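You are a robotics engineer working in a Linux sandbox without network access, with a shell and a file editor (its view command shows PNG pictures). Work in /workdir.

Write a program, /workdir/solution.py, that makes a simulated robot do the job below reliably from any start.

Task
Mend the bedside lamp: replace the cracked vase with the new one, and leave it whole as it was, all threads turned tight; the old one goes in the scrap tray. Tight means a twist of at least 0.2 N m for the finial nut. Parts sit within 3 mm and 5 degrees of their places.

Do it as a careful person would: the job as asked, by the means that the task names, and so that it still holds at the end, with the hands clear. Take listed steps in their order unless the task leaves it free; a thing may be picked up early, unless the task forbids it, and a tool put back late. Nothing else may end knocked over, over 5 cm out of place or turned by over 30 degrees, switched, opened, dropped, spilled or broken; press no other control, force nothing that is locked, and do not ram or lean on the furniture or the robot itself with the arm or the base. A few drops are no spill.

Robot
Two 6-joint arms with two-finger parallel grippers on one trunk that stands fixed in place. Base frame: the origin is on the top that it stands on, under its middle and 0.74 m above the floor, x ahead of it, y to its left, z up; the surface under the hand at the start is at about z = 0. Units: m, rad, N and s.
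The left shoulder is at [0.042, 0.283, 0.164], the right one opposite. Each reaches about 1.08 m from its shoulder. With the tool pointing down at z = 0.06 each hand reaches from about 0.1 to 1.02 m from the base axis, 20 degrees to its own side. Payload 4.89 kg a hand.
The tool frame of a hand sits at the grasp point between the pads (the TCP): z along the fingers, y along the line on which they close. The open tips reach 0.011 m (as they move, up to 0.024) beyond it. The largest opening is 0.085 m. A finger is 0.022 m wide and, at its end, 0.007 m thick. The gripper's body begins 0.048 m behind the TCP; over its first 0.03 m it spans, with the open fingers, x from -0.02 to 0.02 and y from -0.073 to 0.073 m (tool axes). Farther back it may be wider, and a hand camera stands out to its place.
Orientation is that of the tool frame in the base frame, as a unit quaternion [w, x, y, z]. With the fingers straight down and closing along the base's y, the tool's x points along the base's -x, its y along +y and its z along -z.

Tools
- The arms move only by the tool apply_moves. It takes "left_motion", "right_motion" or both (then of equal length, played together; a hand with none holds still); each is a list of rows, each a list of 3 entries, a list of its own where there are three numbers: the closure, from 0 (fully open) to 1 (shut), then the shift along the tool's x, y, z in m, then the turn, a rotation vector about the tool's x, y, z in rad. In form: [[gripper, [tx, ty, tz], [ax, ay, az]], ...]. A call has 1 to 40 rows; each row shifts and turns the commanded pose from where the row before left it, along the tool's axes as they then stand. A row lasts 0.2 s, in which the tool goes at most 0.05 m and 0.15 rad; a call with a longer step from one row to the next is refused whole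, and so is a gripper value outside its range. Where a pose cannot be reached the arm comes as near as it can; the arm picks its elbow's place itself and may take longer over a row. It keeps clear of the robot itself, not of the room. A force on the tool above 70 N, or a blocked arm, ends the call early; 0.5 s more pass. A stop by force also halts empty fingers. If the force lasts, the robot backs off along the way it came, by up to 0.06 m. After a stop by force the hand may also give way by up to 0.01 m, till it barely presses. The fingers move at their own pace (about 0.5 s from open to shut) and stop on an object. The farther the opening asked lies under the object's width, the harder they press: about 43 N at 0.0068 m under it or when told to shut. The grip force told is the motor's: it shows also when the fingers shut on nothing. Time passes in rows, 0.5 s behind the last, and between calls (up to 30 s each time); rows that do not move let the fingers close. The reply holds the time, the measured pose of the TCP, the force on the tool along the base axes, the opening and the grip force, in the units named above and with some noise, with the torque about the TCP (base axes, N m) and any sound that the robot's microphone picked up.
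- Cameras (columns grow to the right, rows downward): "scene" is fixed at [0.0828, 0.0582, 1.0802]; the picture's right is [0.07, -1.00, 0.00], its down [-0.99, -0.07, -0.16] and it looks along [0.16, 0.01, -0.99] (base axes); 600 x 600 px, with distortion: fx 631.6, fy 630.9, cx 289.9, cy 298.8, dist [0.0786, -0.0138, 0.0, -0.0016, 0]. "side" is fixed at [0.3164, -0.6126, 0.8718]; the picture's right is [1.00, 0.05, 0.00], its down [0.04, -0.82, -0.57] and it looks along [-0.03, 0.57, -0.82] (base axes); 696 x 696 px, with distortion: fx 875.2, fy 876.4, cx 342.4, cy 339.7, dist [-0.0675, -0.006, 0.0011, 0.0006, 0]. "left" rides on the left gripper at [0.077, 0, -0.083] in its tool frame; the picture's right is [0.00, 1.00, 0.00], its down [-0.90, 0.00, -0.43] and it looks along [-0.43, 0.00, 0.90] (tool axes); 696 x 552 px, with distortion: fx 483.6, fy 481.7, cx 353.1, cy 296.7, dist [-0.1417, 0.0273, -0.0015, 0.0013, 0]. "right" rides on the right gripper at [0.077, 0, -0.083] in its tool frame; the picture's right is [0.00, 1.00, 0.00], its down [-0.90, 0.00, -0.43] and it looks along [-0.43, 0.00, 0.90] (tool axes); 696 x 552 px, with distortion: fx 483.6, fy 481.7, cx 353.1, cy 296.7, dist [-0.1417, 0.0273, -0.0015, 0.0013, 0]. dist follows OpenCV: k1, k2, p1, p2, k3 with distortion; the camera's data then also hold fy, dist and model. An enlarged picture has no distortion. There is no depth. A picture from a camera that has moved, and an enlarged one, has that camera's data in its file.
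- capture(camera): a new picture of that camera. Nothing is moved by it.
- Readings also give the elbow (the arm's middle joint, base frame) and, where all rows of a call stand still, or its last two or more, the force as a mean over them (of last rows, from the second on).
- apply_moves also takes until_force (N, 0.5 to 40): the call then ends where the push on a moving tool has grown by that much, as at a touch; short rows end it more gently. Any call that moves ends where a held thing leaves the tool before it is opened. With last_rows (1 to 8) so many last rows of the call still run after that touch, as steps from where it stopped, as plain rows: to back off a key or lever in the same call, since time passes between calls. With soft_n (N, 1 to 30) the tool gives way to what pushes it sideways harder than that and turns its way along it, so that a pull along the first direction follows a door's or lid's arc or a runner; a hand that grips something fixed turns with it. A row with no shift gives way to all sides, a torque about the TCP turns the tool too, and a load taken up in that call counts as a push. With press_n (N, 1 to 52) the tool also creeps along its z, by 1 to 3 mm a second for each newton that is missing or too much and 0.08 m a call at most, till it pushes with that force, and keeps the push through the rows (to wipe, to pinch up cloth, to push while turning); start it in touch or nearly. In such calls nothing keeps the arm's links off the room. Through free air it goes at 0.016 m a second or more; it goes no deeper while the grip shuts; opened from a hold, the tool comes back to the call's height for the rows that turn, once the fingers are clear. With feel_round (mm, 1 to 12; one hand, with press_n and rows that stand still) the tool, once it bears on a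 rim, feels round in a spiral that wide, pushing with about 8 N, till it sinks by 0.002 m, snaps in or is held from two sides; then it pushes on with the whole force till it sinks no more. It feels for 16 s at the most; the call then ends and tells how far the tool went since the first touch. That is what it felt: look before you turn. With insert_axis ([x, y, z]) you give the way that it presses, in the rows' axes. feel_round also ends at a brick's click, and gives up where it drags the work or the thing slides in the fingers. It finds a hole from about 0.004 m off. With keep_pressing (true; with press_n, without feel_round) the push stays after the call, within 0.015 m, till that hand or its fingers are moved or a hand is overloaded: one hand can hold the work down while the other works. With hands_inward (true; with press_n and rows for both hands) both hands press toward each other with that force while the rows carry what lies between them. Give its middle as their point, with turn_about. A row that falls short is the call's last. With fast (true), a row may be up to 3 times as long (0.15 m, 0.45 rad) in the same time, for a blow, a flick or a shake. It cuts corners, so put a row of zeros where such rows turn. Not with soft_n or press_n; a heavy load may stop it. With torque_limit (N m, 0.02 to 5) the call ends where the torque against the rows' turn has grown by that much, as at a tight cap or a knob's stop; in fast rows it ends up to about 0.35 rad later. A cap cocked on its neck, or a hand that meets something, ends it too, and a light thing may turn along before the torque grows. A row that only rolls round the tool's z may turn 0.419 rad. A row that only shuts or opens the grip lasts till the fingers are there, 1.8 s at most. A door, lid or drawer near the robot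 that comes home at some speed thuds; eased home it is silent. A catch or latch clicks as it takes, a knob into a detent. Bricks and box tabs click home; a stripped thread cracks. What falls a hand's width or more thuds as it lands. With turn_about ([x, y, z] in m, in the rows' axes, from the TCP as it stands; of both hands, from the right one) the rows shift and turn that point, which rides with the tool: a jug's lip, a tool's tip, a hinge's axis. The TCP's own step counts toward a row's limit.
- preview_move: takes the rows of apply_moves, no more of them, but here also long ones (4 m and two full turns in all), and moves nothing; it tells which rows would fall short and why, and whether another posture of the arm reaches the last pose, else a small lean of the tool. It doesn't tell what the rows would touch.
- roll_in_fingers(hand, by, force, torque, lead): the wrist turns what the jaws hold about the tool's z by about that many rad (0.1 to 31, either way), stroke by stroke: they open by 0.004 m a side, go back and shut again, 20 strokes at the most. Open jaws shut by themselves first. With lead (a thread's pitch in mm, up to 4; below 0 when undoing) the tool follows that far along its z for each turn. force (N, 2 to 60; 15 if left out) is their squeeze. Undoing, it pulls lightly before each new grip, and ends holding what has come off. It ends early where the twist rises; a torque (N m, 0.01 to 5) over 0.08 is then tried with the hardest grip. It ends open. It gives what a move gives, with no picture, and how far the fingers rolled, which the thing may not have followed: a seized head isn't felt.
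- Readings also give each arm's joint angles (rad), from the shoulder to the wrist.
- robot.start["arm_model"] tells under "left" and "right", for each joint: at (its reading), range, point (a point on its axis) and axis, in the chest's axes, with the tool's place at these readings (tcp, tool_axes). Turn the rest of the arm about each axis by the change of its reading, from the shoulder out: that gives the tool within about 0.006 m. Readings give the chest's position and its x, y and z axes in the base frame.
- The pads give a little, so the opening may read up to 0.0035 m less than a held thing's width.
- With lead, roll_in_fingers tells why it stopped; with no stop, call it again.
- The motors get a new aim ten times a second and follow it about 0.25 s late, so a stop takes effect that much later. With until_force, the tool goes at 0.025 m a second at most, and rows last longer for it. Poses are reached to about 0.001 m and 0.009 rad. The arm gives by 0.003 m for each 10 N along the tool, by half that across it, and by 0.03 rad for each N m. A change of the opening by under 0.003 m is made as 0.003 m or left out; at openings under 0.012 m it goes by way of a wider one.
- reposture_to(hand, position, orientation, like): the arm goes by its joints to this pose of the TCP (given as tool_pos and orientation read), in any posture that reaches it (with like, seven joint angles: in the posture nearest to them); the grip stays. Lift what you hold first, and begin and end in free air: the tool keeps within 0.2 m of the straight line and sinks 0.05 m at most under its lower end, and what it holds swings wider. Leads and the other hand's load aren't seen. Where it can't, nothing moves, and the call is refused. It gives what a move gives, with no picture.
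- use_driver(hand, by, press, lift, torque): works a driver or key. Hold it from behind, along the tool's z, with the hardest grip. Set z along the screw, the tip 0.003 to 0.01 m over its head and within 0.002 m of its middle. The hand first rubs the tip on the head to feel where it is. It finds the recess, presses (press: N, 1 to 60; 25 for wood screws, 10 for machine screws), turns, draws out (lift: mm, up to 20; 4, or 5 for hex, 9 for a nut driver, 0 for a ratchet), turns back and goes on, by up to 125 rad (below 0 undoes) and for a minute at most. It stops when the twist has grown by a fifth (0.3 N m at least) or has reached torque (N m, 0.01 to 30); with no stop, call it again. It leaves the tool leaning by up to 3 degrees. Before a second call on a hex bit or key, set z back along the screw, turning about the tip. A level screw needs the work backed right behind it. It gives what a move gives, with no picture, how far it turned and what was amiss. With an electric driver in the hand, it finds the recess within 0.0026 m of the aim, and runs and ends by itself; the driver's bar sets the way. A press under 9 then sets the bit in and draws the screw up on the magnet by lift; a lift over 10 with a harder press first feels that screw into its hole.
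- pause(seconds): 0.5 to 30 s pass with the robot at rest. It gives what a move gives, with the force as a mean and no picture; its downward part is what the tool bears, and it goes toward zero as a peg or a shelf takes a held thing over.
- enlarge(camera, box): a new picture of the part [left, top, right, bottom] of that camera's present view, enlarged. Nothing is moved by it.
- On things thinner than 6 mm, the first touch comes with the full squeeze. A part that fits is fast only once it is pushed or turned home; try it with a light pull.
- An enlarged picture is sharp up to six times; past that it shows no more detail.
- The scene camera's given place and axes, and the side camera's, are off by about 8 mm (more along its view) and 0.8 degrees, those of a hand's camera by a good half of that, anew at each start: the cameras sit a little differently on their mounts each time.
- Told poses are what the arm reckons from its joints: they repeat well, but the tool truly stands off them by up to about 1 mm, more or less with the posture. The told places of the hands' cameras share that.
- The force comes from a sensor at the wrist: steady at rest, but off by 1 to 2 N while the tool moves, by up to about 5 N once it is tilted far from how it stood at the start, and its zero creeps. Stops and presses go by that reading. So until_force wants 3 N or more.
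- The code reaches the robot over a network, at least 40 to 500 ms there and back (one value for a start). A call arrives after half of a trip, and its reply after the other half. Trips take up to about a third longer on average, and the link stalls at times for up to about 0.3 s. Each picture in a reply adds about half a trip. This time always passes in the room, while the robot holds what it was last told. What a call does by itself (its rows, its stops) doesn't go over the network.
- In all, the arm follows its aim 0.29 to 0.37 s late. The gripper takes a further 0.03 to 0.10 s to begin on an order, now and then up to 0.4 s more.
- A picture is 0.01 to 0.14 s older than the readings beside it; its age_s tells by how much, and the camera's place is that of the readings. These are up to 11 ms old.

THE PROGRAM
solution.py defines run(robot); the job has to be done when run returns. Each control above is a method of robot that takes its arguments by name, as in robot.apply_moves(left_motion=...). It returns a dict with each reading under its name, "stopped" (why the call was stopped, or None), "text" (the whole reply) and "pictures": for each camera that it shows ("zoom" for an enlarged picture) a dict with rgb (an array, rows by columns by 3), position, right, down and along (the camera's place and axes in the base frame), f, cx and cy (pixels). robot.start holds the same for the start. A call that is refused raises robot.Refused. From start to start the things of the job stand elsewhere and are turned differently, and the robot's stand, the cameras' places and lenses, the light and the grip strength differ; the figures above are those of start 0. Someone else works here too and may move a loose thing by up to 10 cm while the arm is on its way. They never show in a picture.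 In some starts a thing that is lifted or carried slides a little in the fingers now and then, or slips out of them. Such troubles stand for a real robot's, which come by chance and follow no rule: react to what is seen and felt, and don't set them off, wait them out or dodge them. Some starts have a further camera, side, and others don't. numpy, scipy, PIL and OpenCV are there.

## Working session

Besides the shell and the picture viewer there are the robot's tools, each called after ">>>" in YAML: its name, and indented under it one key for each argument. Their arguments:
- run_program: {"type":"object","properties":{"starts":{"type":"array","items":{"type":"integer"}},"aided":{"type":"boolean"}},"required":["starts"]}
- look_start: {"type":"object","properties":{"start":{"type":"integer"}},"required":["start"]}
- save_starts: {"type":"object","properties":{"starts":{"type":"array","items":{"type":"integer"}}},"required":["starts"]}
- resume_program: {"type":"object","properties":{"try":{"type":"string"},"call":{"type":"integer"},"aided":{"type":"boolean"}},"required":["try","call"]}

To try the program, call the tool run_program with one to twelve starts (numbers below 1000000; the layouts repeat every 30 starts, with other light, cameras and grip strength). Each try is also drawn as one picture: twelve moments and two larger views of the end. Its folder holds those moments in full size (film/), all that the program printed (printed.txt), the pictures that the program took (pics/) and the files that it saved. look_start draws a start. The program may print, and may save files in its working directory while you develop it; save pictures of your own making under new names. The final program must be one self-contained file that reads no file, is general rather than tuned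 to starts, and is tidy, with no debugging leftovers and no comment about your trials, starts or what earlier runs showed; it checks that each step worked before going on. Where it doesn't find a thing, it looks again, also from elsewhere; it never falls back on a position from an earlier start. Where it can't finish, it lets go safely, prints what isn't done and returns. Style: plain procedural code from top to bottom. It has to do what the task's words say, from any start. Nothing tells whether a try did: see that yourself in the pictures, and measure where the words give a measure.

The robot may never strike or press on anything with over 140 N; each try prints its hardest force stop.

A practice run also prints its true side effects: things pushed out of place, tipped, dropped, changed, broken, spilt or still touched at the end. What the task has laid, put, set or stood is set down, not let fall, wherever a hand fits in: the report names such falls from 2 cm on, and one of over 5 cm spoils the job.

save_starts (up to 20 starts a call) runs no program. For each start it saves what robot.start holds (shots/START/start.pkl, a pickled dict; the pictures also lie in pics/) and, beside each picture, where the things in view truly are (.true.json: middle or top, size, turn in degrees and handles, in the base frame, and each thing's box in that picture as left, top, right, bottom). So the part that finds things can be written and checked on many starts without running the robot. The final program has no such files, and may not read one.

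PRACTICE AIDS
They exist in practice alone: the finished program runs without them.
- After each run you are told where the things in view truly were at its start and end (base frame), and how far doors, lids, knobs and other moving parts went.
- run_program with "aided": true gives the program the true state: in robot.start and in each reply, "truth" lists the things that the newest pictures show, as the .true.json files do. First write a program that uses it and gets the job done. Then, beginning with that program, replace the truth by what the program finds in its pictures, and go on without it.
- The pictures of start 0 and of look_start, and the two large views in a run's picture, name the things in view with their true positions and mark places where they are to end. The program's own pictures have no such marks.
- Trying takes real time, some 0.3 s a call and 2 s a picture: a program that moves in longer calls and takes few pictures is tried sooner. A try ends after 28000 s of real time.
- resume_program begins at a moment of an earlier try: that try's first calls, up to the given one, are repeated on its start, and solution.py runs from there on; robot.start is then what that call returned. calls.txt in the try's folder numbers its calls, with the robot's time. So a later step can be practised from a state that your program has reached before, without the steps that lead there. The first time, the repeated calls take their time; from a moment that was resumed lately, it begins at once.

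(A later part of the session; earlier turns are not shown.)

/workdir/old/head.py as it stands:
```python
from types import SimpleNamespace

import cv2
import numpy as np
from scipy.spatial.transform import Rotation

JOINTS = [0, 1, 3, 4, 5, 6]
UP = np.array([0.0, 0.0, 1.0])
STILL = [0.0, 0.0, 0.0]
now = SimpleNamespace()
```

>>> run_program:
  starts: [10,11,12,13,14,15,16,17,18,19]
  aided: true

```text
start 10: the program ran to its end; ended at 328 s after 206 calls; force stops 0; side effects: none; picture: runs/020_start10/film.png
truly, at the start (base frame, m): new vase middle [0.278, 0.301, 0.043], turned 132.0 degrees; opal diffuser middle [0.325, 0.1, 0.158], turned -90.0 degrees; pleated bedside shade middle [0.325, 0.1, 0.161], turned -90.0 degrees; finial nut middle [0.325, 0.1, 0.224], turned -90.0 degrees; cracked vase middle [0.325, 0.1, 0.067], turned -90.0 degrees; old scrap top [0.327, -0.165, 0.004], turned -63.0 degrees; leaflet middle [0.603, 0.048, 0.133], turned -85.0 degrees
truly, at the end (base frame, m): new vase middle [0.278, 0.301, 0.043], turned 132.0 degrees; opal diffuser middle [0.325, 0.1, 0.158], turned -90.0 degrees; pleated bedside shade middle [0.324, 0.1, 0.161], turned -87.0 degrees; finial nut middle [0.16, 0.179, 0.015], turned 51.0 degrees; cracked vase middle [0.325, 0.1, 0.067], turned -90.0 degrees; old scrap top [0.327, -0.165, 0.004], turned -63.0 degrees; weighted lamp foot middle [0.325, 0.1, 0.109], turned -90.0 degrees; scrap tray middle [0.327, -0.165, 0.015], turned -63.0 degrees
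Stopped: RECOVERED
cpu 20 heard:thud@136 DROP:finial@136 set_aside-no:finial@136 give_up_hold:finial@136 on_rod-no:finial@143 restage:('finial',)@185 call_in_left:()@185 restage:('finial',)@214 moved:finial@238 moved:finial@240 seen_in_place-no:finial@240 set_aside-no:finial@240 restage:('finial',)@259 seen_in_place-no:finial@290 set_aside-no:finial@290 restage:('finial',)@297

start 11: the program ran to its end; ended at 237 s after 132 calls; force stops 0; side effects: none; picture: runs/020_start11/film.png
truly, at the start (base frame, m): new vase middle [0.081, 0.197, 0.043], turned 154.0 degrees; brass vase cap middle [0.275, 0.1, 0.116], turned -90.0 degrees; opal diffuser middle [0.275, 0.1, 0.158], turned -90.0 degrees; pleated bedside shade middle [0.275, 0.1, 0.161], turned -90.0 degrees; finial nut middle [0.275, 0.1, 0.224], turned -90.0 degrees; cracked vase middle [0.275, 0.1, 0.067], turned -90.0 degrees; old scrap top [0.395, -0.23, 0.004], turned -88.0 degrees; leaflet middle [0.562, 0.097, 0.133], turned -82.0 degrees
truly, at the end (base frame, m): new vase middle [0.081, 0.197, 0.043], turned 154.0 degrees; brass vase cap middle [0.275, 0.1, 0.116], turned -90.0 degrees; opal diffuser middle [0.275, 0.1, 0.158], turned -91.0 degrees; pleated bedside shade middle [0.28, 0.32, 0.048], turned -91.0 degrees; finial nut middle [0.352, -0.145, 0.012], turned -106.0 degrees; cracked vase middle [0.275, 0.1, 0.067], turned -90.0 degrees; old scrap top [0.395, -0.231, 0.004], turned -88.0 degrees; weighted lamp foot middle [0.275, 0.1, 0.109], turned -90.0 degrees; leaflet middle [0.562, 0.097, 0.133], turned -82.0 degrees
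Stopped: RECOVERED
cpu 11 heard:thud@139 DROP:finial@139 set_aside-no:finial@139 give_up_hold:finial@139 on_rod-no:finial@146 restage:('finial',)@163 call_in_left:()@163 restage:('finial',)@192

start 12: the program ran to its end; ended at 339 s after 215 calls; force stops 0; side effects: none; picture: runs/020_start12/film.png
truly, at the start (base frame, m): new vase middle [0.178, 0.27, 0.043], turned -169.0 degrees; opal diffuser middle [0.325, 0.05, 0.158], turned -90.0 degrees; pleated bedside shade middle [0.325, 0.05, 0.161], turned -90.0 degrees; finial nut middle [0.325, 0.05, 0.224], turned -90.0 degrees; old scrap top [0.327, -0.291, 0.004], turned -116.0 degrees; leaflet middle [0.565, 0.012, 0.133], turned -82.0 degrees
truly, at the end (base frame, m): new vase middle [0.178, 0.27, 0.043], turned -169.0 degrees; opal diffuser middle [0.324, 0.05, 0.158], turned -91.0 degrees; pleated bedside shade middle [0.325, 0.05, 0.161], turned -89.0 degrees; finial nut middle [0.156, -0.006, 0.015], turned -12.0 degrees; cracked vase middle [0.325, 0.05, 0.067], turned -90.0 degrees; old scrap top [0.327, -0.291, 0.004], turned -116.0 degrees; weighted lamp foot middle [0.325, 0.05, 0.109], turned -90.0 degrees; scrap tray middle [0.327, -0.291, 0.015], turned -116.0 degrees; leaflet middle [0.567, 0.012, 0.133], turned -81.0 degrees
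Stopped: the finial did not get to its place
cpu 29 heard:thud@132 DROP:finial@132 set_aside-no:finial@132 give_up_hold:finial@132 on_rod-no:finial@138 restage:('finial',)@150 moved:finial@173 seen_in_place-no:finial@175 set_aside-no:finial@175 restage:('finial',)@181 moved:finial@212 seen_in_place-no:finial@214 set_aside-no:finial@214 restage:('finial',)@223 seen_in_place-no:finial@255 set_aside-no:finial@255 restage:('finial',)@262 seen_in_place-

start 13: the program ran to its end; ended at 240 s after 159 calls; force stops 0; side effects: none; picture: runs/020_start13/film.png
truly, at the start (base frame, m): new vase middle [0.26, 0.239, 0.043], turned 126.0 degrees; opal diffuser middle [0.275, 0.1, 0.158], turned -90.0 degrees; pleated bedside shade middle [0.275, 0.1, 0.161], turned -90.0 degrees; finial nut middle [0.275, 0.1, 0.224], turned -90.0 degrees; cracked vase middle [0.275, 0.1, 0.067], turned -90.0 degrees; old scrap top [0.39, -0.225, 0.004], turned -95.0 degrees; leaflet middle [0.535, 0.126, 0.133], turned -76.0 degrees; scrap tray middle [0.39, -0.225, 0.015], turned -95.0 degrees
truly, at the end (base frame, m): new vase middle [0.26, 0.239, 0.043], turned 126.0 degrees; opal diffuser middle [0.36, -0.04, 0.035], turned -154.0 degrees; pleated bedside shade middle [0.0, 0.22, 0.048], turned -90.0 degrees; finial nut middle [0.12, 0.18, 0.015], turned -138.0 degrees; cracked vase middle [0.275, 0.1, 0.067], turned -90.0 degrees; old scrap top [0.39, -0.225, 0.004], turned -95.0 degrees; weighted lamp foot middle [0.275, 0.1, 0.109], turned -90.0 degrees
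Stopped: the cap could not be taken off the rod
cpu 11 heard:thud, thud@201 DROP:cap@201 set_aside-no:cap@201 give_up_hold:cap@201 on_rod-no:cap@207 find_lamp_again:()@207 on_rod-no:cap@218 find_lamp_again:()@218 on_rod-no:cap@229 find_lamp_again:()@229

start 14: the program ran to its end; ended at 298 s after 174 calls; force stops 0; side effects: none; picture: runs/020_start14/film.png
truly, at the start (base frame, m): new vase middle [0.178, 0.206, 0.043], turned -145.0 degrees; opal diffuser middle [0.275, 0.05, 0.158], turned -90.0 degrees; pleated bedside shade middle [0.275, 0.05, 0.161], turned -90.0 degrees; finial nut middle [0.275, 0.05, 0.224], turned -90.0 degrees; cracked vase middle [0.275, 0.05, 0.067], turned -90.0 degrees; old scrap top [0.315, -0.182, 0.004], turned -123.0 degrees; leaflet middle [0.565, 0.016, 0.133], turned -98.0 degrees; scrap tray middle [0.315, -0.182, 0.015], turned -123.0 degrees
truly, at the end (base frame, m): new vase middle [0.178, 0.206, 0.043], turned -145.0 degrees; brass vase cap middle [0.275, 0.05, 0.116], turned -90.0 degrees; opal diffuser middle [0.06, 0.16, 0.023], turned 92.0 degrees; pleated bedside shade middle [0.48, -0.359, 0.048], turned -150.0 degrees; finial nut middle [0.119, 0.021, 0.015], turned -151.0 degrees; cracked vase middle [0.275, 0.05, 0.067], turned -90.0 degrees; old scrap top [0.315, -0.182, 0.004], turned -123.0 degrees
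Stopped: RECOVERED
cpu 17 heard:thud@198 DROP:diffuser@198 set_aside-no:diffuser@198 give_up_hold:diffuser@198 restage:('diffuser',)@215 call_in_left:()@215 restage:('diffuser',)@252 moved:diffuser@282

start 15: the program ran to its end; ended at 334 s after 186 calls; force stops 0; side effects: old cracked was dropped, not set down; picture: runs/020_start15/film.png
truly, at the start (base frame, m): new vase middle [0.248, 0.228, 0.043], turned 86.0 degrees; brass vase cap middle [0.275, 0.1, 0.116], turned -90.0 degrees; opal diffuser middle [0.275, 0.1, 0.158], turned -90.0 degrees; pleated bedside shade middle [0.275, 0.1, 0.161], turned -90.0 degrees; finial nut middle [0.275, 0.1, 0.224], turned -90.0 degrees; cracked vase middle [0.275, 0.1, 0.067], turned -90.0 degrees; old scrap top [0.255, -0.164, 0.004], turned -60.0 degrees; leaflet middle [0.564, 0.109, 0.133], turned -85.0 degrees
truly, at the end (base frame, m): new vase middle [0.248, 0.228, 0.043], turned 86.0 degrees; brass vase cap middle [0.158, -0.018, 0.007], turned -25.0 degrees; opal diffuser middle [0.38, -0.038, 0.035], turned -52.0 degrees; pleated bedside shade middle [0.521, -0.279, 0.048], turned -150.0 degrees; finial nut middle [0.118, 0.18, 0.015], turned -138.0 degrees; cracked vase middle [0.329, -0.096, 0.026], turned 77.0 degrees; old scrap top [0.251, -0.169, 0.004], turned -57.0 degrees
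Stopped: the old vase is out of both hands' sight or reach
cpu 23 heard:thud@262 moved:tray@262 DROP:old vase@262 scrap-no:old vase@262 give_up_hold:old vase@262 on_rod-no:old vase@268 restage:('old vase',)@280 call_in_left:()@280 restage:('old vase',)@316

start 16: the program ran to its end; ended at 200 s after 136 calls; force stops 0; side effects: none; picture: runs/020_start16/film.png
truly, at the start (base frame, m): new vase middle [0.141, 0.214, 0.043], turned 99.0 degrees; opal diffuser middle [0.275, 0.1, 0.158], turned -90.0 degrees; pleated bedside shade middle [0.275, 0.1, 0.161], turned -90.0 degrees; finial nut middle [0.275, 0.1, 0.224], turned -90.0 degrees; cracked vase middle [0.275, 0.1, 0.067], turned -90.0 degrees; old scrap top [0.288, -0.148, 0.004], turned -87.0 degrees; leaflet middle [0.491, 0.021, 0.133], turned -88.0 degrees; weighted lamp foot middle [0.275, 0.1, 0.109], turned -90.0 degrees; scrap tray middle [0.288, -0.148, 0.015], turned -87.0 degrees
truly, at the end (base frame, m): new vase middle [0.141, 0.214, 0.043], turned 99.0 degrees; opal diffuser middle [0.275, 0.1, 0.158], turned -90.0 degrees; pleated bedside shade middle [0.275, 0.1, 0.161], turned -90.0 degrees; finial nut middle [0.141, 0.0, 0.015], turned -163.0 degrees; cracked vase middle [0.275, 0.1, 0.067], turned -90.0 degrees; old scrap top [0.299, -0.153, 0.004], turned -84.0 degrees; weighted lamp foot middle [0.275, 0.1, 0.109], turned -90.0 degrees; scrap tray middle [0.299, -0.153, 0.015], turned -84.0 degrees; leaflet middle [0.491, 0.021, 0.133], turned -88.0 degrees
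Stopped: RECOVERED
cpu 15 heard:thud@122 DROP:finial@122 set_aside-no:finial@122 give_up_hold:finial@122 restage:('finial',)@136 moved:finial@165 moved:tray@166 seen_in_place-no:finial@166 set_aside-no:finial@166 restage:('finial',)@174

start 17: the program ran to its end; ended at 330 s after 220 calls; force stops 0; side effects: none; picture: runs/020_start17/film.png
truly, at the start (base frame, m): new vase middle [0.255, 0.227, 0.043], turned -142.0 degrees; brass vase cap middle [0.275, 0.1, 0.116], turned -90.0 degrees; opal diffuser middle [0.275, 0.1, 0.158], turned -90.0 degrees; pleated bedside shade middle [0.275, 0.1, 0.161], turned -90.0 degrees; finial nut middle [0.275, 0.1, 0.224], turned -90.0 degrees; cracked vase middle [0.275, 0.1, 0.067], turned -90.0 degrees; old scrap top [0.353, -0.204, 0.004], turned -94.0 degrees; leaflet middle [0.528, 0.148, 0.133], turned -90.0 degrees
truly, at the end (base frame, m): new vase middle [0.255, 0.227, 0.043], turned -142.0 degrees; brass vase cap middle [0.18, -0.04, 0.007], turned -22.0 degrees; opal diffuser middle [0.121, 0.08, 0.035], turned -40.0 degrees; pleated bedside shade middle [0.54, -0.18, 0.048], turned -150.0 degrees; finial nut middle [0.121, 0.181, 0.015], turned -136.0 degrees; cracked vase middle [0.353, -0.203, 0.047], turned 67.0 degrees; old scrap top [0.353, -0.204, 0.004], turned -94.0 degrees; scrap tray middle [0.353, -0.204, 0.015], turned -94.0 degrees; weighted lamp foot middle [0.275, 0.1, 0.109], turned -90.0 degrees; leaflet middle [0.528, 0.148, 0.133], turned -90.0 degrees
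Stopped: RECOVERED
cpu 34 slid:diffuser@176 heard:thud@231 DROP:old vase@231 scrap-no:old vase@231 give_up_hold:old vase@231 seen_in_place-no:old vase@251 seen_in_place-no:old vase@270 seen_in_place-no:old vase@288

start 18: the program ran to its end; ended at 262 s after 129 calls; force stops 0; side effects: none; picture: runs/020_start18/film.png
truly, at the start (base frame, m): new vase middle [0.176, 0.193, 0.043], turned -137.0 degrees; opal diffuser middle [0.325, 0.1, 0.158], turned -90.0 degrees; pleated bedside shade middle [0.325, 0.1, 0.161], turned -90.0 degrees; finial nut middle [0.325, 0.1, 0.224], turned -90.0 degrees; cracked vase middle [0.325, 0.1, 0.067], turned -90.0 degrees; old scrap top [0.367, -0.214, 0.004], turned -56.0 degrees; leaflet middle [0.568, 0.128, 0.133], turned -101.0 degrees; scrap tray middle [0.367, -0.214, 0.015], turned -56.0 degrees; weighted lamp foot middle [0.325, 0.1, 0.109], turned -90.0 degrees
truly, at the end (base frame, m): new vase middle [0.176, 0.193, 0.043], turned -137.0 degrees; brass vase cap middle [0.325, 0.099, 0.116], turned -89.0 degrees; opal diffuser middle [0.325, 0.1, 0.158], turned -90.0 degrees; pleated bedside shade middle [0.32, 0.32, 0.048], turned -89.0 degrees; finial nut middle [0.2, -0.019, 0.015], turned -155.0 degrees; cracked vase middle [0.325, 0.099, 0.067], turned -91.0 degrees; old scrap top [0.367, -0.214, 0.004], turned -56.0 degrees; weighted lamp foot middle [0.325, 0.1, 0.109], turned -90.0 degrees; leaflet middle [0.568, 0.128, 0.133], turned -101.0 degrees
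Stopped: RECOVERED
cpu 50 DROP:shade@169 set_aside-no:shade@169 give_up_hold:shade@169 on_rod-no:shade@175 restage:('shade',)@217

start 19: the program ran to its end; ended at 282 s after 198 calls; force stops 0; side effects: none; picture: runs/020_start19/film.png
truly, at the start (base frame, m): new vase middle [0.394, 0.014, 0.043], turned 61.0 degrees; brass vase cap middle [0.275, 0.0, 0.116], turned -90.0 degrees; opal diffuser middle [0.275, 0.0, 0.158], turned -90.0 degrees; pleated bedside shade middle [0.275, 0.0, 0.161], turned -90.0 degrees; finial nut middle [0.275, 0.0, 0.224], turned -90.0 degrees; cracked vase middle [0.275, 0.0, 0.067], turned -90.0 degrees; old scrap top [0.409, -0.284, 0.004], turned -94.0 degrees; leaflet middle [0.565, 0.065, 0.133], turned -90.0 degrees; weighted lamp foot middle [0.275, 0.0, 0.109], turned -90.0 degrees
truly, at the end (base frame, m): new vase middle [0.394, 0.014, 0.043], turned 61.0 degrees; brass vase cap middle [0.141, 0.041, 0.007], turned 167.0 degrees; opal diffuser middle [0.36, 0.141, 0.035], turned 160.0 degrees; pleated bedside shade middle [0.08, 0.2, 0.048], turned -90.0 degrees; finial nut middle [0.24, 0.181, 0.015], turned -151.0 degrees; cracked vase middle [0.275, 0.0, 0.067], turned -90.0 degrees; old scrap top [0.409, -0.284, 0.004], turned -94.0 degrees; weighted lamp foot middle [0.275, 0.0, 0.109], turned -90.0 degrees; leaflet middle [0.565, 0.065, 0.133], turned -90.0 degrees; scrap tray middle [0.409, -0.284, 0.015], turned -94.0 degrees
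Stopped: RECOVERED
cpu 19 heard:thud@210 DROP:cap@210 set_aside-no:cap@210 give_up_hold:cap@210 restage:('cap',)@225 slid:cap@243 set_aside-no:cap@246 give_up_hold:cap@246 moved:cap@249 restage:('cap',)@258
```

```bash
cd /workdir && wc -l src/*.py && cat src/head.py src/shapes.py src/motion.py
```

```text
  208 src/aided.py
   26 src/collect.py
   88 src/debug.py
   18 src/drop.py
   22 src/head.py
  684 src/job.py
  137 src/motion.py
  212 src/plan.py
  301 src/see.py
   47 src/shapes.py
   10 src/x.py
    8 src/y.py
    5 src/z.py
 1766 total
from types import SimpleNamespace

import cv2
import numpy as np
from scipy.sparse.csgraph import dijkstra
from scipy.spatial import cKDTree
from scipy.spatial.transform import Rotation

UP = np.array([0.0, 0.0, 1.0])
STILL = [0.0, 0.0, 0.0]
SIDE = {"right": 1, "left": -1}
now = SimpleNamespace()
CELL = 0.004
STANDOFF = 0.08
LIFT = 0.045
PITCH = 0.0015
STROKE = 5.6
GIVE = 0.0003
TIGHT = 0.2
TILTS = (-1.25, 0.72)
VANTAGES = [[(0.46, -0.36, 0.48, 0.0, -0.4), (0.36, -0.1, 0.5, 0.0, -0.4), (0.24, 0.16, 0.44, 1.2, -0.1)],
            [(0.2, 0.05, 0.45, 2.2, 0.0), (0.33, 0.1, 0.45, 0.6, 0.0), (0.42, -0.25, 0.42, 1.2, -0.2), (0.45, -0.3, 0.45, -1.8, 0.0)]]


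# ---------------------------------------------------------------- the things

def lathe(*profile):
    """A convex piece as rings of points, turned from (radius, height) pairs in mm."""
    angles = np.linspace(0, 2 * np.pi, 48, endpoint=False)
    return np.array([np.c_[r * np.cos(angles), r * np.sin(angles), np.full(48, h)] for r, h in profile]) / 1000


def loft(*profile):
    """A convex piece as rings of points, from rectangles given as (half length, half width, height) in mm."""
    square = np.linspace([(1, 1), (-1, 1), (-1, -1), (1, -1)], [(-1, 1), (-1, -1), (1, -1), (1, 1)], 24, False, axis=1)
    return np.array([np.c_[square.reshape(-1, 2) * (x, y), np.full(96, h)] for x, y, h in profile]) / 1000


VASE = [lathe((17.5, 0), (26.3, 12), (28, 32), (26.8, 47.5), (16.2, 68)), lathe((16, 79.5), (18.8, 85))]
SHAPES = {
    "foot": [lathe((65.6, 0), (65.8, 11.3), (54.5, 19.8), (15, 24)), lathe((4.6, 24), (4.7, 218))],
    "old vase": VASE,
    "new vase": VASE,
    "cap": [lathe((20.5, 0), (21, 8.8), (11, 14))],
    "diffuser": [lathe((16.2, 0), (24.1, 14.1), (24.1, 55.9), (16.2, 70))],
    "shade": [lathe((86.5, 2.7), (48.4, 82)), lathe((11.3, 80), (11.4, 96))],
    "finial": [lathe((11.5, 0), (13, 4), (13.5, 15.5), (9.7, 21.7), (1.5, 30))],
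    "tray": [loft((75, 65, 0), (75, 65, 30))],
    "leaflet": [loft((96, 210, 0), (1, 210, 265))],
}
MATERIAL = {"foot": "tan", "old vase": "teal", "new vase": "teal", "cap": "brass", "diffuser": "grey", "shade": "tan",
            "finial": "brass", "tray": "grey", "leaflet": "grey"}
SEAT = {"old vase": 0.024, "new vase": 0.024, "cap": 0.109, "diffuser": 0.123, "shade": 0.113, "finial": 0.209}
ROD_TOP = 0.219
HOLE_HEIGHT = {"shade": 0.08}
CHAMFER = 0.0024
LEANS = {"old vase": (1.6, 1.8, np.pi), "new vase": (1.6, 1.8, np.pi), "cap": (np.pi / 2, 2.5, np.pi),
         "diffuser": (np.pi / 2,), "shade": (0.25, 0.9, 2.02, np.pi), "finial": (np.pi / 2, 2.3)}

# Grips: the hand's tilt, the height on the part that is gripped, that point's x and z in the tool's axes, the opening.
# The rod rises through a part's middle, so the low parts are taken from the side, with the palm clear of it.
GRIPS = {"old vase": (0.68, 0.024, 0, 0.010, 0.085), "new vase": (0.68, 0.024, 0, 0.010, 0.085),
         "cap": (0.45, 0.005, 0.005, 0.0205, 0.075), "diffuser": (0.68, 0.026, 0, 0.008, 0.085),
         "shade": (0, 0.096, 0, 0.0125, 0.045), "finial": (0, 0.011, 0, 0.014, 0.05)}

# The hand's body and camera as spheres (x, y, z, radius) in the tool's axes.
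HAND = np.array([(0, 0.055, -0.04, 0.02), (0, -0.055, -0.04, 0.02), (0, 0.05, -0.07, 0.023), (0, -0.05, -0.07, 0.023),
                 (0, 0, -0.08, 0.033), (0, 0, -0.115, 0.04), (0, 0, -0.16, 0.042), (0, 0, -0.2, 0.05),
                 (0.085, 0, -0.097, 0.028), (0.055, 0, -0.125, 0.02)])


# ---------------------------------------------------------------- geometry
# A hand's pose is [x, y, z, azimuth, tilt]: the fingers lean by the tilt from straight down toward the azimuth and
# close along a level line. A thing's pose is (the middle of its bottom, its axes).

def rot(vector):
    return Rotation.from_rotvec(vector).as_matrix()


def rotvec(matrix):
    return Rotation.from_matrix(matrix).as_rotvec()


def unit(v):
    return v / np.linalg.norm(v, axis=-1, keepdims=True)


def wrap(angle, period=2 * np.pi):
    return (angle + period / 2) % period - period / 2


def ramp(value, low, high):
    return np.clip((value - low) / (high - low), 0, 1)


def heading(azimuth):
    return np.stack([np.cos(azimuth), np.sin(azimuth), 0 * azimuth], -1)


def yaw_of(axes):
    return np.arctan2(axes[1, 0], axes[0, 0])


def attitude(azimuth, tilt):
    ahead, sin, cos = heading(azimuth), np.sin(tilt)[..., None], np.cos(tilt)[..., None]
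    return np.stack([-cos * ahead - sin * UP, np.cross(UP, ahead), sin * ahead - cos * UP], -1)


def frame(pose):
    return pose[..., :3], attitude(pose[..., 3], pose[..., 4])


def shifted(pose, shift):
    return pose + np.r_[shift, 0, 0]


def at_height(pose, height):
    return shifted(pose, (height - pose[2]) * UP)


def backed(pose, distance):
    return shifted(pose, -distance * frame(pose)[1][:, 2])


def chained(outer, inner):
    return outer[0] + outer[1] @ inner[0], outer[1] @ inner[1]


def relative(outer, pose):
    return outer[1].T @ (pose[0] - outer[0]), outer[1].T @ pose[1]


def in_steps(path, stride, turn):
    """The poses of a path after its first, with more between them."""
    poses = []
    for start, end in zip(path, path[1:]):
        count = max(np.linalg.norm((end - start)[:3]) / stride, np.linalg.norm((end - start)[3:]) / turn, 1)
        poses += list(np.linspace(start, end, int(np.ceil(count)) + 1)[1:])
    return np.array(poses)


# ---------------------------------------------------------------- moving

def tool_frame(hand):
    w, x, y, z = now.reading[hand + "_orientation"]
    return np.array(now.reading[hand + "_tool_pos"]), Rotation.from_quat([x, y, z, w]).as_matrix()


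def where(hand):
    position, axes = tool_frame(hand)
    angles = now.reading[hand + "_joint angles"]
    rough = SIDE[hand] * (angles[0] - angles[-1])
    azimuth = rough + wrap(np.arctan2(-axes[0, 1], axes[1, 1]) - rough)
    return np.r_[position, azimuth, np.arctan2(axes[:, 2] @ heading(azimuth), -axes[2, 2])]


def closure(opening):
    return float(np.clip(1 - opening / 0.085, 0, 1))


def as_rows(hand, poses):
    last, rows = tool_frame(hand), []
    for pose in poses:
        shift, turn = relative(last, frame(pose))
        rows.append([now.grip[hand], shift.tolist(), rotvec(turn).tolist()])
        last = frame(pose)
    return rows


def play(hand, rows, **options):
    """Plays the rows; tells whether they ran to their end."""
    for first in range(0, len(rows), 40):
        now.reading = now.robot.apply_moves(**{hand + "_motion": rows[first:first + 40]}, **options)
        now.grip[hand] = rows[first:first + 40][-1][0]
        if now.reading["stopped"] or "out of reach" in now.reading["text"]:
            return False
    return True


def move(hand, path, stride=0.04, **options):
    return play(hand, as_rows(hand, in_steps([where(hand), *path], stride, 0.13)), **options)


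def settle(hand, pose):
    """Takes out what is left between the tool and the pose after a move; tells whether nothing was in the way."""
    for _ in range(3):
        gap = pose - where(hand)
        if np.linalg.norm(gap[:3]) < 0.0005 and np.abs(gap[3:]).max() < 0.006:
            break
        if not move(hand, [pose - 0.25 * gap], 0.002, until_force=6):
            return False
    return True


def ease_to(hand, pose):
    """Goes slowly to a pose nearby; tells whether nothing was in the way."""
    return move(hand, [pose], 0.005, until_force=6) and settle(hand, pose)


def set_fingers(hand, opening):
    play(hand, [[closure(opening), STILL, STILL]] * 2)


def reachable(hand, path):
    poses = in_steps([where(hand), *path], 0.3, 0.9)
    return "short" not in now.robot.preview_move(**{hand + "_motion": as_rows(hand, poses)})["text"]
```

```bash
cd /workdir && cat src/see.py
```

```text
# ---------------------------------------------------------------- pictures

def placed(pieces, pose):
    return [piece.reshape(-1, 3) @ pose[1].T + pose[0] for piece in pieces]


def finger_pieces(hand):
    """Convex pieces that enclose the fingers and their links."""
    half = now.reading[hand + "_grip_width"] / 2
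    tip = 0.0255 - 7 * half * half
    sections = [(0.012, half - 0.001, half + 0.012, tip), (0.012, half - 0.001, half + 0.012, tip - 0.04),
                (0.02, 0.01, 0.075, -0.05)]
    corners = [[(x, y, z) for x in (-wide, wide) for y in (inner, outer)] for wide, inner, outer, z in sections]
    pieces = [np.array(corners[k:k + 2]) * (1, side, 1) for k in (0, 1) for side in (-1, 1)]
    return placed(pieces, tool_frame(hand))


def as_view(picture, hand):
    """A picture as colour ratios against the table's green, which shadows and the camera's cast leave alone."""
    logs = np.log(cv2.GaussianBlur(picture["rgb"].astype(np.float32), (0, 0), 0.8) + 6)
    colour = np.dstack([logs[..., 0] - logs[..., 1], logs[..., 2] - logs[..., 1], logs[..., 1]])
    ratios = colour[::4, ::4, :2].reshape(-1, 2)
    green = now.green.get(hand, np.array([-0.2, -0.17]))
    for radius in (0.07, 0.07) if hand in now.green else (0.17, 0.12, 0.07):
        near = np.linalg.norm(ratios - green, axis=1) < radius
        if near.mean() > 0.1:
            green = np.median(ratios[near], axis=0)
    now.green.setdefault(hand, green)
    colour[..., :2] -= green
    axes = Rotation.from_matrix(np.c_[picture["right"], picture["down"], picture["along"]]).as_matrix()
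    return SimpleNamespace(colour=colour, focal=(picture["f"], picture["fy"]), middle=(picture["cx"], picture["cy"]),
                           dist=picture["dist"], hand=hand, told=(picture["position"], axes), fingers=finger_pieces(hand))


def look(hand):
    return as_view(now.robot.capture(camera=hand)["pictures"][hand], hand)


def camera_frame(view):
    mount = now.mount[view.hand]
    return chained(view.told, (mount[:3], rot(mount[3:])))


def rays(view, points):
    """Points in the camera's undistorted image coordinates."""
    position, axes = camera_frame(view)
    local = (points - position) @ axes
    return (local[..., :2] / np.maximum(local[..., 2:], 0.005)).astype(np.float32)


def pixels(view, points):
    x, y = np.moveaxis(np.clip(rays(view, points), -1.3, 1.3), -1, 0)
    k1, k2, p1, p2, k3 = view.dist
    r2 = x * x + y * y
    scale = 1 + r2 * (k1 + r2 * (k2 + r2 * k3))
    u = x * scale + 2 * p1 * x * y + p2 * (r2 + 2 * x * x)
    v = y * scale + p1 * (r2 + 2 * y * y) + 2 * p2 * x * y
    return view.focal[0] * u + view.middle[0], view.focal[1] * v + view.middle[1]


def covered(view, points, pieces):
    """Which points lie within the outline of one of the convex pieces."""
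    flat = rays(view, points)
    result = np.zeros(flat.shape[:-1], bool)
    for piece in pieces:
        hull = cv2.convexHull(rays(view, piece))[:, 0]
        near = ((flat > hull.min(0)) & (flat < hull.max(0))).all(-1) & ~result
        inward = (np.roll(hull, -1, 0) - hull)[:, ::-1] * (-1, 1)
        result[near] = (flat[near] @ inward.T > (inward * hull).sum(1)).all(-1)
    return result


def colours(view, points, covers=()):
    """The colours at a two-dimensional array of points, and which of the points the camera has in sight."""
    u, v = pixels(view, points)
    height, width = view.colour.shape[:2]
    shown = (u > 1) & (u < width - 2) & (v > 1) & (v < height - 2)
    shown[shown] = ~covered(view, points[shown], [*view.fingers, *covers])
    return cv2.remap(view.colour, u.astype(np.float32), v.astype(np.float32), cv2.INTER_LINEAR), shown


def likeness(colour, material):
    """How much colours look like a material, from 0 to 1."""
    red, blue = colour[..., 0], colour[..., 1]
    if material == "table":
        return ramp(np.hypot(red, blue), 0.17, 0.09)
    if material == "teal":
        return ramp(blue - red, 0.15, 0.35) * ramp(red, 0.0, -0.15)
    if material == "brass":
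        return ramp(red - blue, 0.5, 0.8) * ramp(blue, -0.1, -0.3)
    if material == "tan":
        return ramp(red, 0.25, 0.38) * ramp(red - blue, 0.25, 0.4)
    return ramp(red + blue, 0.12, 0.24) * ramp(np.abs(red - blue), 0.4, 0.25)


# ---------------------------------------------------------------- fitting shapes to pictures

def outline(view, pieces):
    """Points along the outlines of the convex pieces as this camera sees them, with their outward normals."""
    eye = camera_frame(view)[0]
    points, normals = [], []
    for piece in pieces:
        corners = piece[cv2.convexHull(rays(view, piece), returnPoints=False)[:, 0]]
        sides = np.roll(corners, -1, 0) - corners
        lengths = np.linalg.norm(np.cross(sides, unit(corners - eye)), axis=1) + 1e-9
        ends = np.cumsum(lengths)
        places = np.linspace(0, ends[-1], int(250 * np.sqrt(ends[-1])), endpoint=False)
        side = np.searchsorted(ends, places)
        points.append(corners[side] + sides[side] * (1 - (ends[side] - places) / lengths[side])[:, None])
        normals.append(unit(np.cross(sides[side], points[-1] - eye)))
    return np.vstack(points), np.vstack(normals)


def edges(view, points, normals, reach, covers):
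    """How far out along each normal the picture's edge lies, how much to trust that, and whether it is in sight."""
    reach = np.maximum(reach, 0.01 * np.linalg.norm(points - camera_frame(view)[0], axis=1))
    offsets = np.linspace(-1.25, 1.25, 41)
    colour, shown = colours(view, points[:, None] + (normals * reach[:, None])[:, None] * offsets[:, None], covers)
    sums = np.cumsum(np.dstack([colour * [1, 1, 0.3], likeness(colour, "table"), shown]), axis=1)
    means = (sums[:, 4:] - sums[:, :-4]) / 4
    inside, outside, middles = means[:, :-5], means[:, 5:], offsets[5:-4]
    step = np.linalg.norm((outside - inside)[..., :3], axis=2) * (np.minimum(inside, outside)[..., 4] > 0.9)
    best = np.argmax(np.sqrt(step) * (1.5 + outside[..., 3] - inside[..., 3]) * (1 - 0.4 * middles ** 2), axis=1)
    rows = np.arange(len(points))
    around = np.clip(best[:, None] + np.arange(-3, 4), 1, len(middles) - 2)
    best = around[rows, np.argmax(step[rows[:, None], around], axis=1)]
    before, peak, after = (step[rows, best + k] for k in (-1, 0, 1))
    shift = np.clip((after - before) / (2 * np.maximum(2 * peak - before - after, 1e-6)), -1, 1)
    sighted = shown[:, 16:25].all(1)
    return (middles[best] + shift * 0.0625) * reach, ramp(peak, 0.04, 0.16) * sighted, sighted


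def fit(pieces, pose, views, spread, reaches, covers=(), calibrate=False, basis=np.eye(3)):
    """Shifts and turns a shape till its outline lies on the pictures' edges.

    The spread tells how free each of its six motions is, along and about the basis. With calibrate, the camera's mount
    is solved for as well. Gives the pose and the share of the outline in sight that found its edge."""
    spread = np.r_[spread, [0.006 * calibrate] * 3, [0.012 * calibrate] * 3]
    moved = np.zeros(12)
    for reach in reaches:
        found = []
        for view in views:
            eye, axes = camera_frame(view)
            points, normals = outline(view, placed(pieces, pose))
            slopes = np.c_[normals @ basis, np.cross(points - pose[0], normals) @ basis,
                           -normals @ axes, np.cross(normals, points - eye) @ axes]
            found.append((slopes * spread, *edges(view, points, normals, reach, covers)))
        slopes, gaps, trust, sighted = (np.concatenate(part) for part in zip(*found))
        step = np.zeros(12)
        for scale in reach * np.array([1.0, 0.7, 0.5, 0.35, 0.25, 0.25]):
            weights = trust / (1 + ((gaps - slopes @ step) / scale) ** 2) ** 2 / (3 * scale) ** 2
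            step = np.linalg.solve(slopes.T * weights @ slopes + np.eye(12), slopes.T @ (weights * gaps) - moved)
        match = trust[np.abs(gaps - slopes @ step) < 0.6 * reach].sum() / max(sighted.sum(), 30)
        moved += step
        step *= spread
        pose = pose[0] + basis @ step[:3], rot(basis @ step[3:6]) @ pose[1]
        now.mount[views[0].hand] += step[6:]
    return pose, match


def evidence(name, pose, views, covers=()):
    """How well the colours inside and outside its silhouette bear out that the thing is there, up to 1."""
    shape, gains = SHAPES[name], []
    pieces = placed(shape + [np.stack([lower[-1], upper[0]]) for lower, upper in zip(shape, shape[1:])], pose)
    for view in views:
        points, normals = outline(view, pieces)
        depths = np.array([-0.007, -0.0035, 0.0035, 0.007])
        samples = points[:, None] + normals[:, None] * depths[:, None]
        colour, shown = colours(view, samples, covers)
        own = likeness(colour, MATERIAL[name]) - likeness(colour, "table")
        gains += list((own @ -np.sign(depths) / 4)[shown.all(1) & ~covered(view, samples[:, 2:], pieces).any(1)])
    return sum(gains) / max(len(gains), 30)


# ---------------------------------------------------------------- finding things

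def cells(height):
    xs, ys = np.arange(-0.2, 0.9, CELL), np.arange(-0.9, 0.9, CELL)
    return np.stack(np.meshgrid(xs, ys, [height], indexing="ij"), -1)[:, :, 0]


def chart_table(views):
    """Adds to the chart where bare table is to be seen, and how far the table reaches."""
    bare = now.bare > 0
    for view in views:
        colour, shown = colours(view, cells(0))
        bare |= shown & (likeness(colour, "table") > 0.5)
    bare = cv2.morphologyEx(cv2.medianBlur(bare.astype(np.uint8), 5), cv2.MORPH_OPEN, np.ones((5, 5), np.uint8))
    _, labels, stats, _ = cv2.connectedComponentsWithStats(bare)
    if len(stats) > 1:
        now.bare = (labels == 1 + np.argmax(stats[1:, cv2.CC_STAT_AREA])).astype(np.uint8)
        now.table = cv2.fillConvexPoly(0 * now.bare, cv2.convexHull(cv2.findNonZero(now.bare)), 1)
        now.wall = cells(0)[now.bare > 0, 0].max()


def resting(name, place, yaw=0.0, lean=0.0):
    """The pose of a thing that rests on the table with its body's middle over the place, leaning toward the yaw."""
    axes = rot(yaw * UP) @ rot([0, lean, 0])
    pieces = placed(SHAPES[name], (np.zeros(3), axes))
    return np.r_[(place - pieces[0].mean(0))[:2], -np.vstack(pieces)[:, 2].min() * (lean > 0)], axes


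def likely_places(name, views, height, yaws, covers):
    """Places and yaws where a patch of the thing's size and colour lies at this height with table round it."""
    grid = cells(height)
    own, table, seen = np.zeros((3, *grid.shape[:2]), np.float32)
    for view in views:
        colour, shown = colours(view, grid, covers)
        shown &= now.table > 0
        own += shown * likeness(colour, MATERIAL[name])
        table += shown * likeness(colour, "table")
        seen += shown
    patch, scores = SHAPES[name][0].reshape(-1, 3), []
    if name == "leaflet":
        patch = np.minimum(patch, (-0.06, 1, 1))  # Only its front edge lies on the table in every picture.
    for yaw in yaws:
        corners = (patch @ rot(yaw * UP).T)[:, 1::-1] / CELL
        half = int(np.abs(corners).max()) + 8
        whole = cv2.fillConvexPoly(np.zeros((2 * half + 1,) * 2), cv2.convexHull((corners + half).round().astype(np.int32)), 1)
        inner, ring = cv2.erode(whole, np.ones((3, 3))), cv2.dilate(whole, np.ones((13, 13))) - cv2.dilate(whole, np.ones((3, 3)))
        means = [cv2.filter2D(values / np.maximum(seen, 1), -1, part / part.sum())
                 / np.maximum(cv2.filter2D(np.minimum(seen, 1), -1, part / part.sum()), 0.85)
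                 for values, part in ((own, inner), (table, inner), (table, ring))]
        scores.append(means[0] * (0.3 + means[2]) * (1 - means[1]))
    scores, found = np.array(scores), []
    while len(found) < 3 and scores.max() > 0.1:
        k, i, j = np.unravel_index(np.argmax(scores), scores.shape)
        found.append((grid[i, j], yaws[k]))
        scores[:, np.linalg.norm(grid - grid[i, j], axis=2) < half * CELL] = 0
    return found


def pieces_of(names):
    return [piece for name in names for piece in placed(SHAPES[name], now.things[name])]


def centre(name):
    points = np.vstack(pieces_of([name]))
    return (points.max(0) + points.min(0)) / 2


def upright(pose):
    return pose[1][2, 2] > 0.99


def covers_of(name, view=None):
    """The pieces of other things that may hide this one: all of them, or those nearer to the view's camera.

    A part of another colour may lie in the tray or on the lamp's foot, so those two don't count against it."""
    pieces = []
    for other in now.things.keys() - {name}:
        beneath = other in ("tray", "foot") and name in SEAT and MATERIAL[other] != MATERIAL[name]
        pieces += pieces_of([other])[int(beneath):]
    if view is None:
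        return pieces
    eye = camera_frame(view)[0]
    return [piece for piece in pieces if np.linalg.norm(piece.mean(0) - eye) < np.linalg.norm(centre(name) - eye)]


def refit(name, pose, views, covers, reaches=(0.008, 0.005, 0.003, 0.002, 0.0015), free=False):
    """Fits a thing, at its height and lean unless it is free. Gives its pose and how well the pictures bear it out."""
    turning = 0.0 if name in SEAT and upright(pose) else 0.3
    spread = [0.02, 0.02, 0.02, 0.3, 0.3, 0.3] if free else [0.03, 0.03, 0, 0, 0, turning]
    pose, match = fit(SHAPES[name], pose, views, spread, reaches, covers)
    return pose, 0.7 * evidence(name, pose, views, covers) + 0.3 * match


def recognise(name, views, bottoms=(0.0,), leans=()):
    """The pose at which the pictures show the thing, or None. It stands upright at one of these heights, unless leans
    are given: then it may also lie at those, or be propped on something."""
    covers, reaches, found = covers_of(name), (0.018, 0.014, 0.01, 0.006, 0.003), []
    facings = {"tray": np.arange(-1.6, 1.6, 0.1), "leaflet": np.arange(-0.7, 0.7, 0.05)}.get(name, [0.0])
    for bottom in bottoms:
        height = bottom + (0.0 if name == "leaflet" else 0.4 * SHAPES[name][0][-1, 0, 2])
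        for place, facing in likely_places(name, views, height, facings, covers):
            for lean in (0.0, *leans):
                for yaw in np.arange(12) * np.pi / 6 if 0 < lean < 3 else [facing]:
                    origin, axes = resting(name, place, yaw, lean)
                    pose, score = refit(name, (origin + bottom * UP, axes), views, covers, reaches)
                    found.append((score - 0.03 * (lean > 0), pose))
    for _, pose in sorted(found, key=lambda entry: -entry[0])[:6] if leans else []:
        pose, score = refit(name, pose, views, covers, (0.018, *reaches), free=True)
        found.append((score - 0.1, pose))
    score, pose = max(found, key=lambda entry: entry[0], default=(0, None))
    return pose if score > (0.42 if leans else 0.35) else None


def recognise_loose(name, views):
    """A part that may have fallen anyhow. The shade may hang on the lamp."""
    return recognise(name, views, (0.0, 0.1) if name == "shade" else (0.0,), LEANS[name])


def with_spokes(pose, view):
    """The shade's pose, turned by the least that puts its x axis on one of its three spokes."""
    turns = np.radians(np.arange(-60, 60, 0.5))
    spokes = heading(turns[:, None] + np.arange(3) * 2 * np.pi / 3)[:, :, None] * np.linspace(0.018, 0.04, 12)[:, None]
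    colour, shown = colours(view, (spokes.reshape(len(turns), -1, 3) + 0.082 * UP) @ pose[1].T + pose[0])
    brass = (likeness(colour, "brass") * shown).sum(1)
    return pose[0], pose[1] @ rot(turns[np.argmax(np.convolve(np.tile(brass, 3), np.hanning(15), "same")[240:480])] * UP)
```

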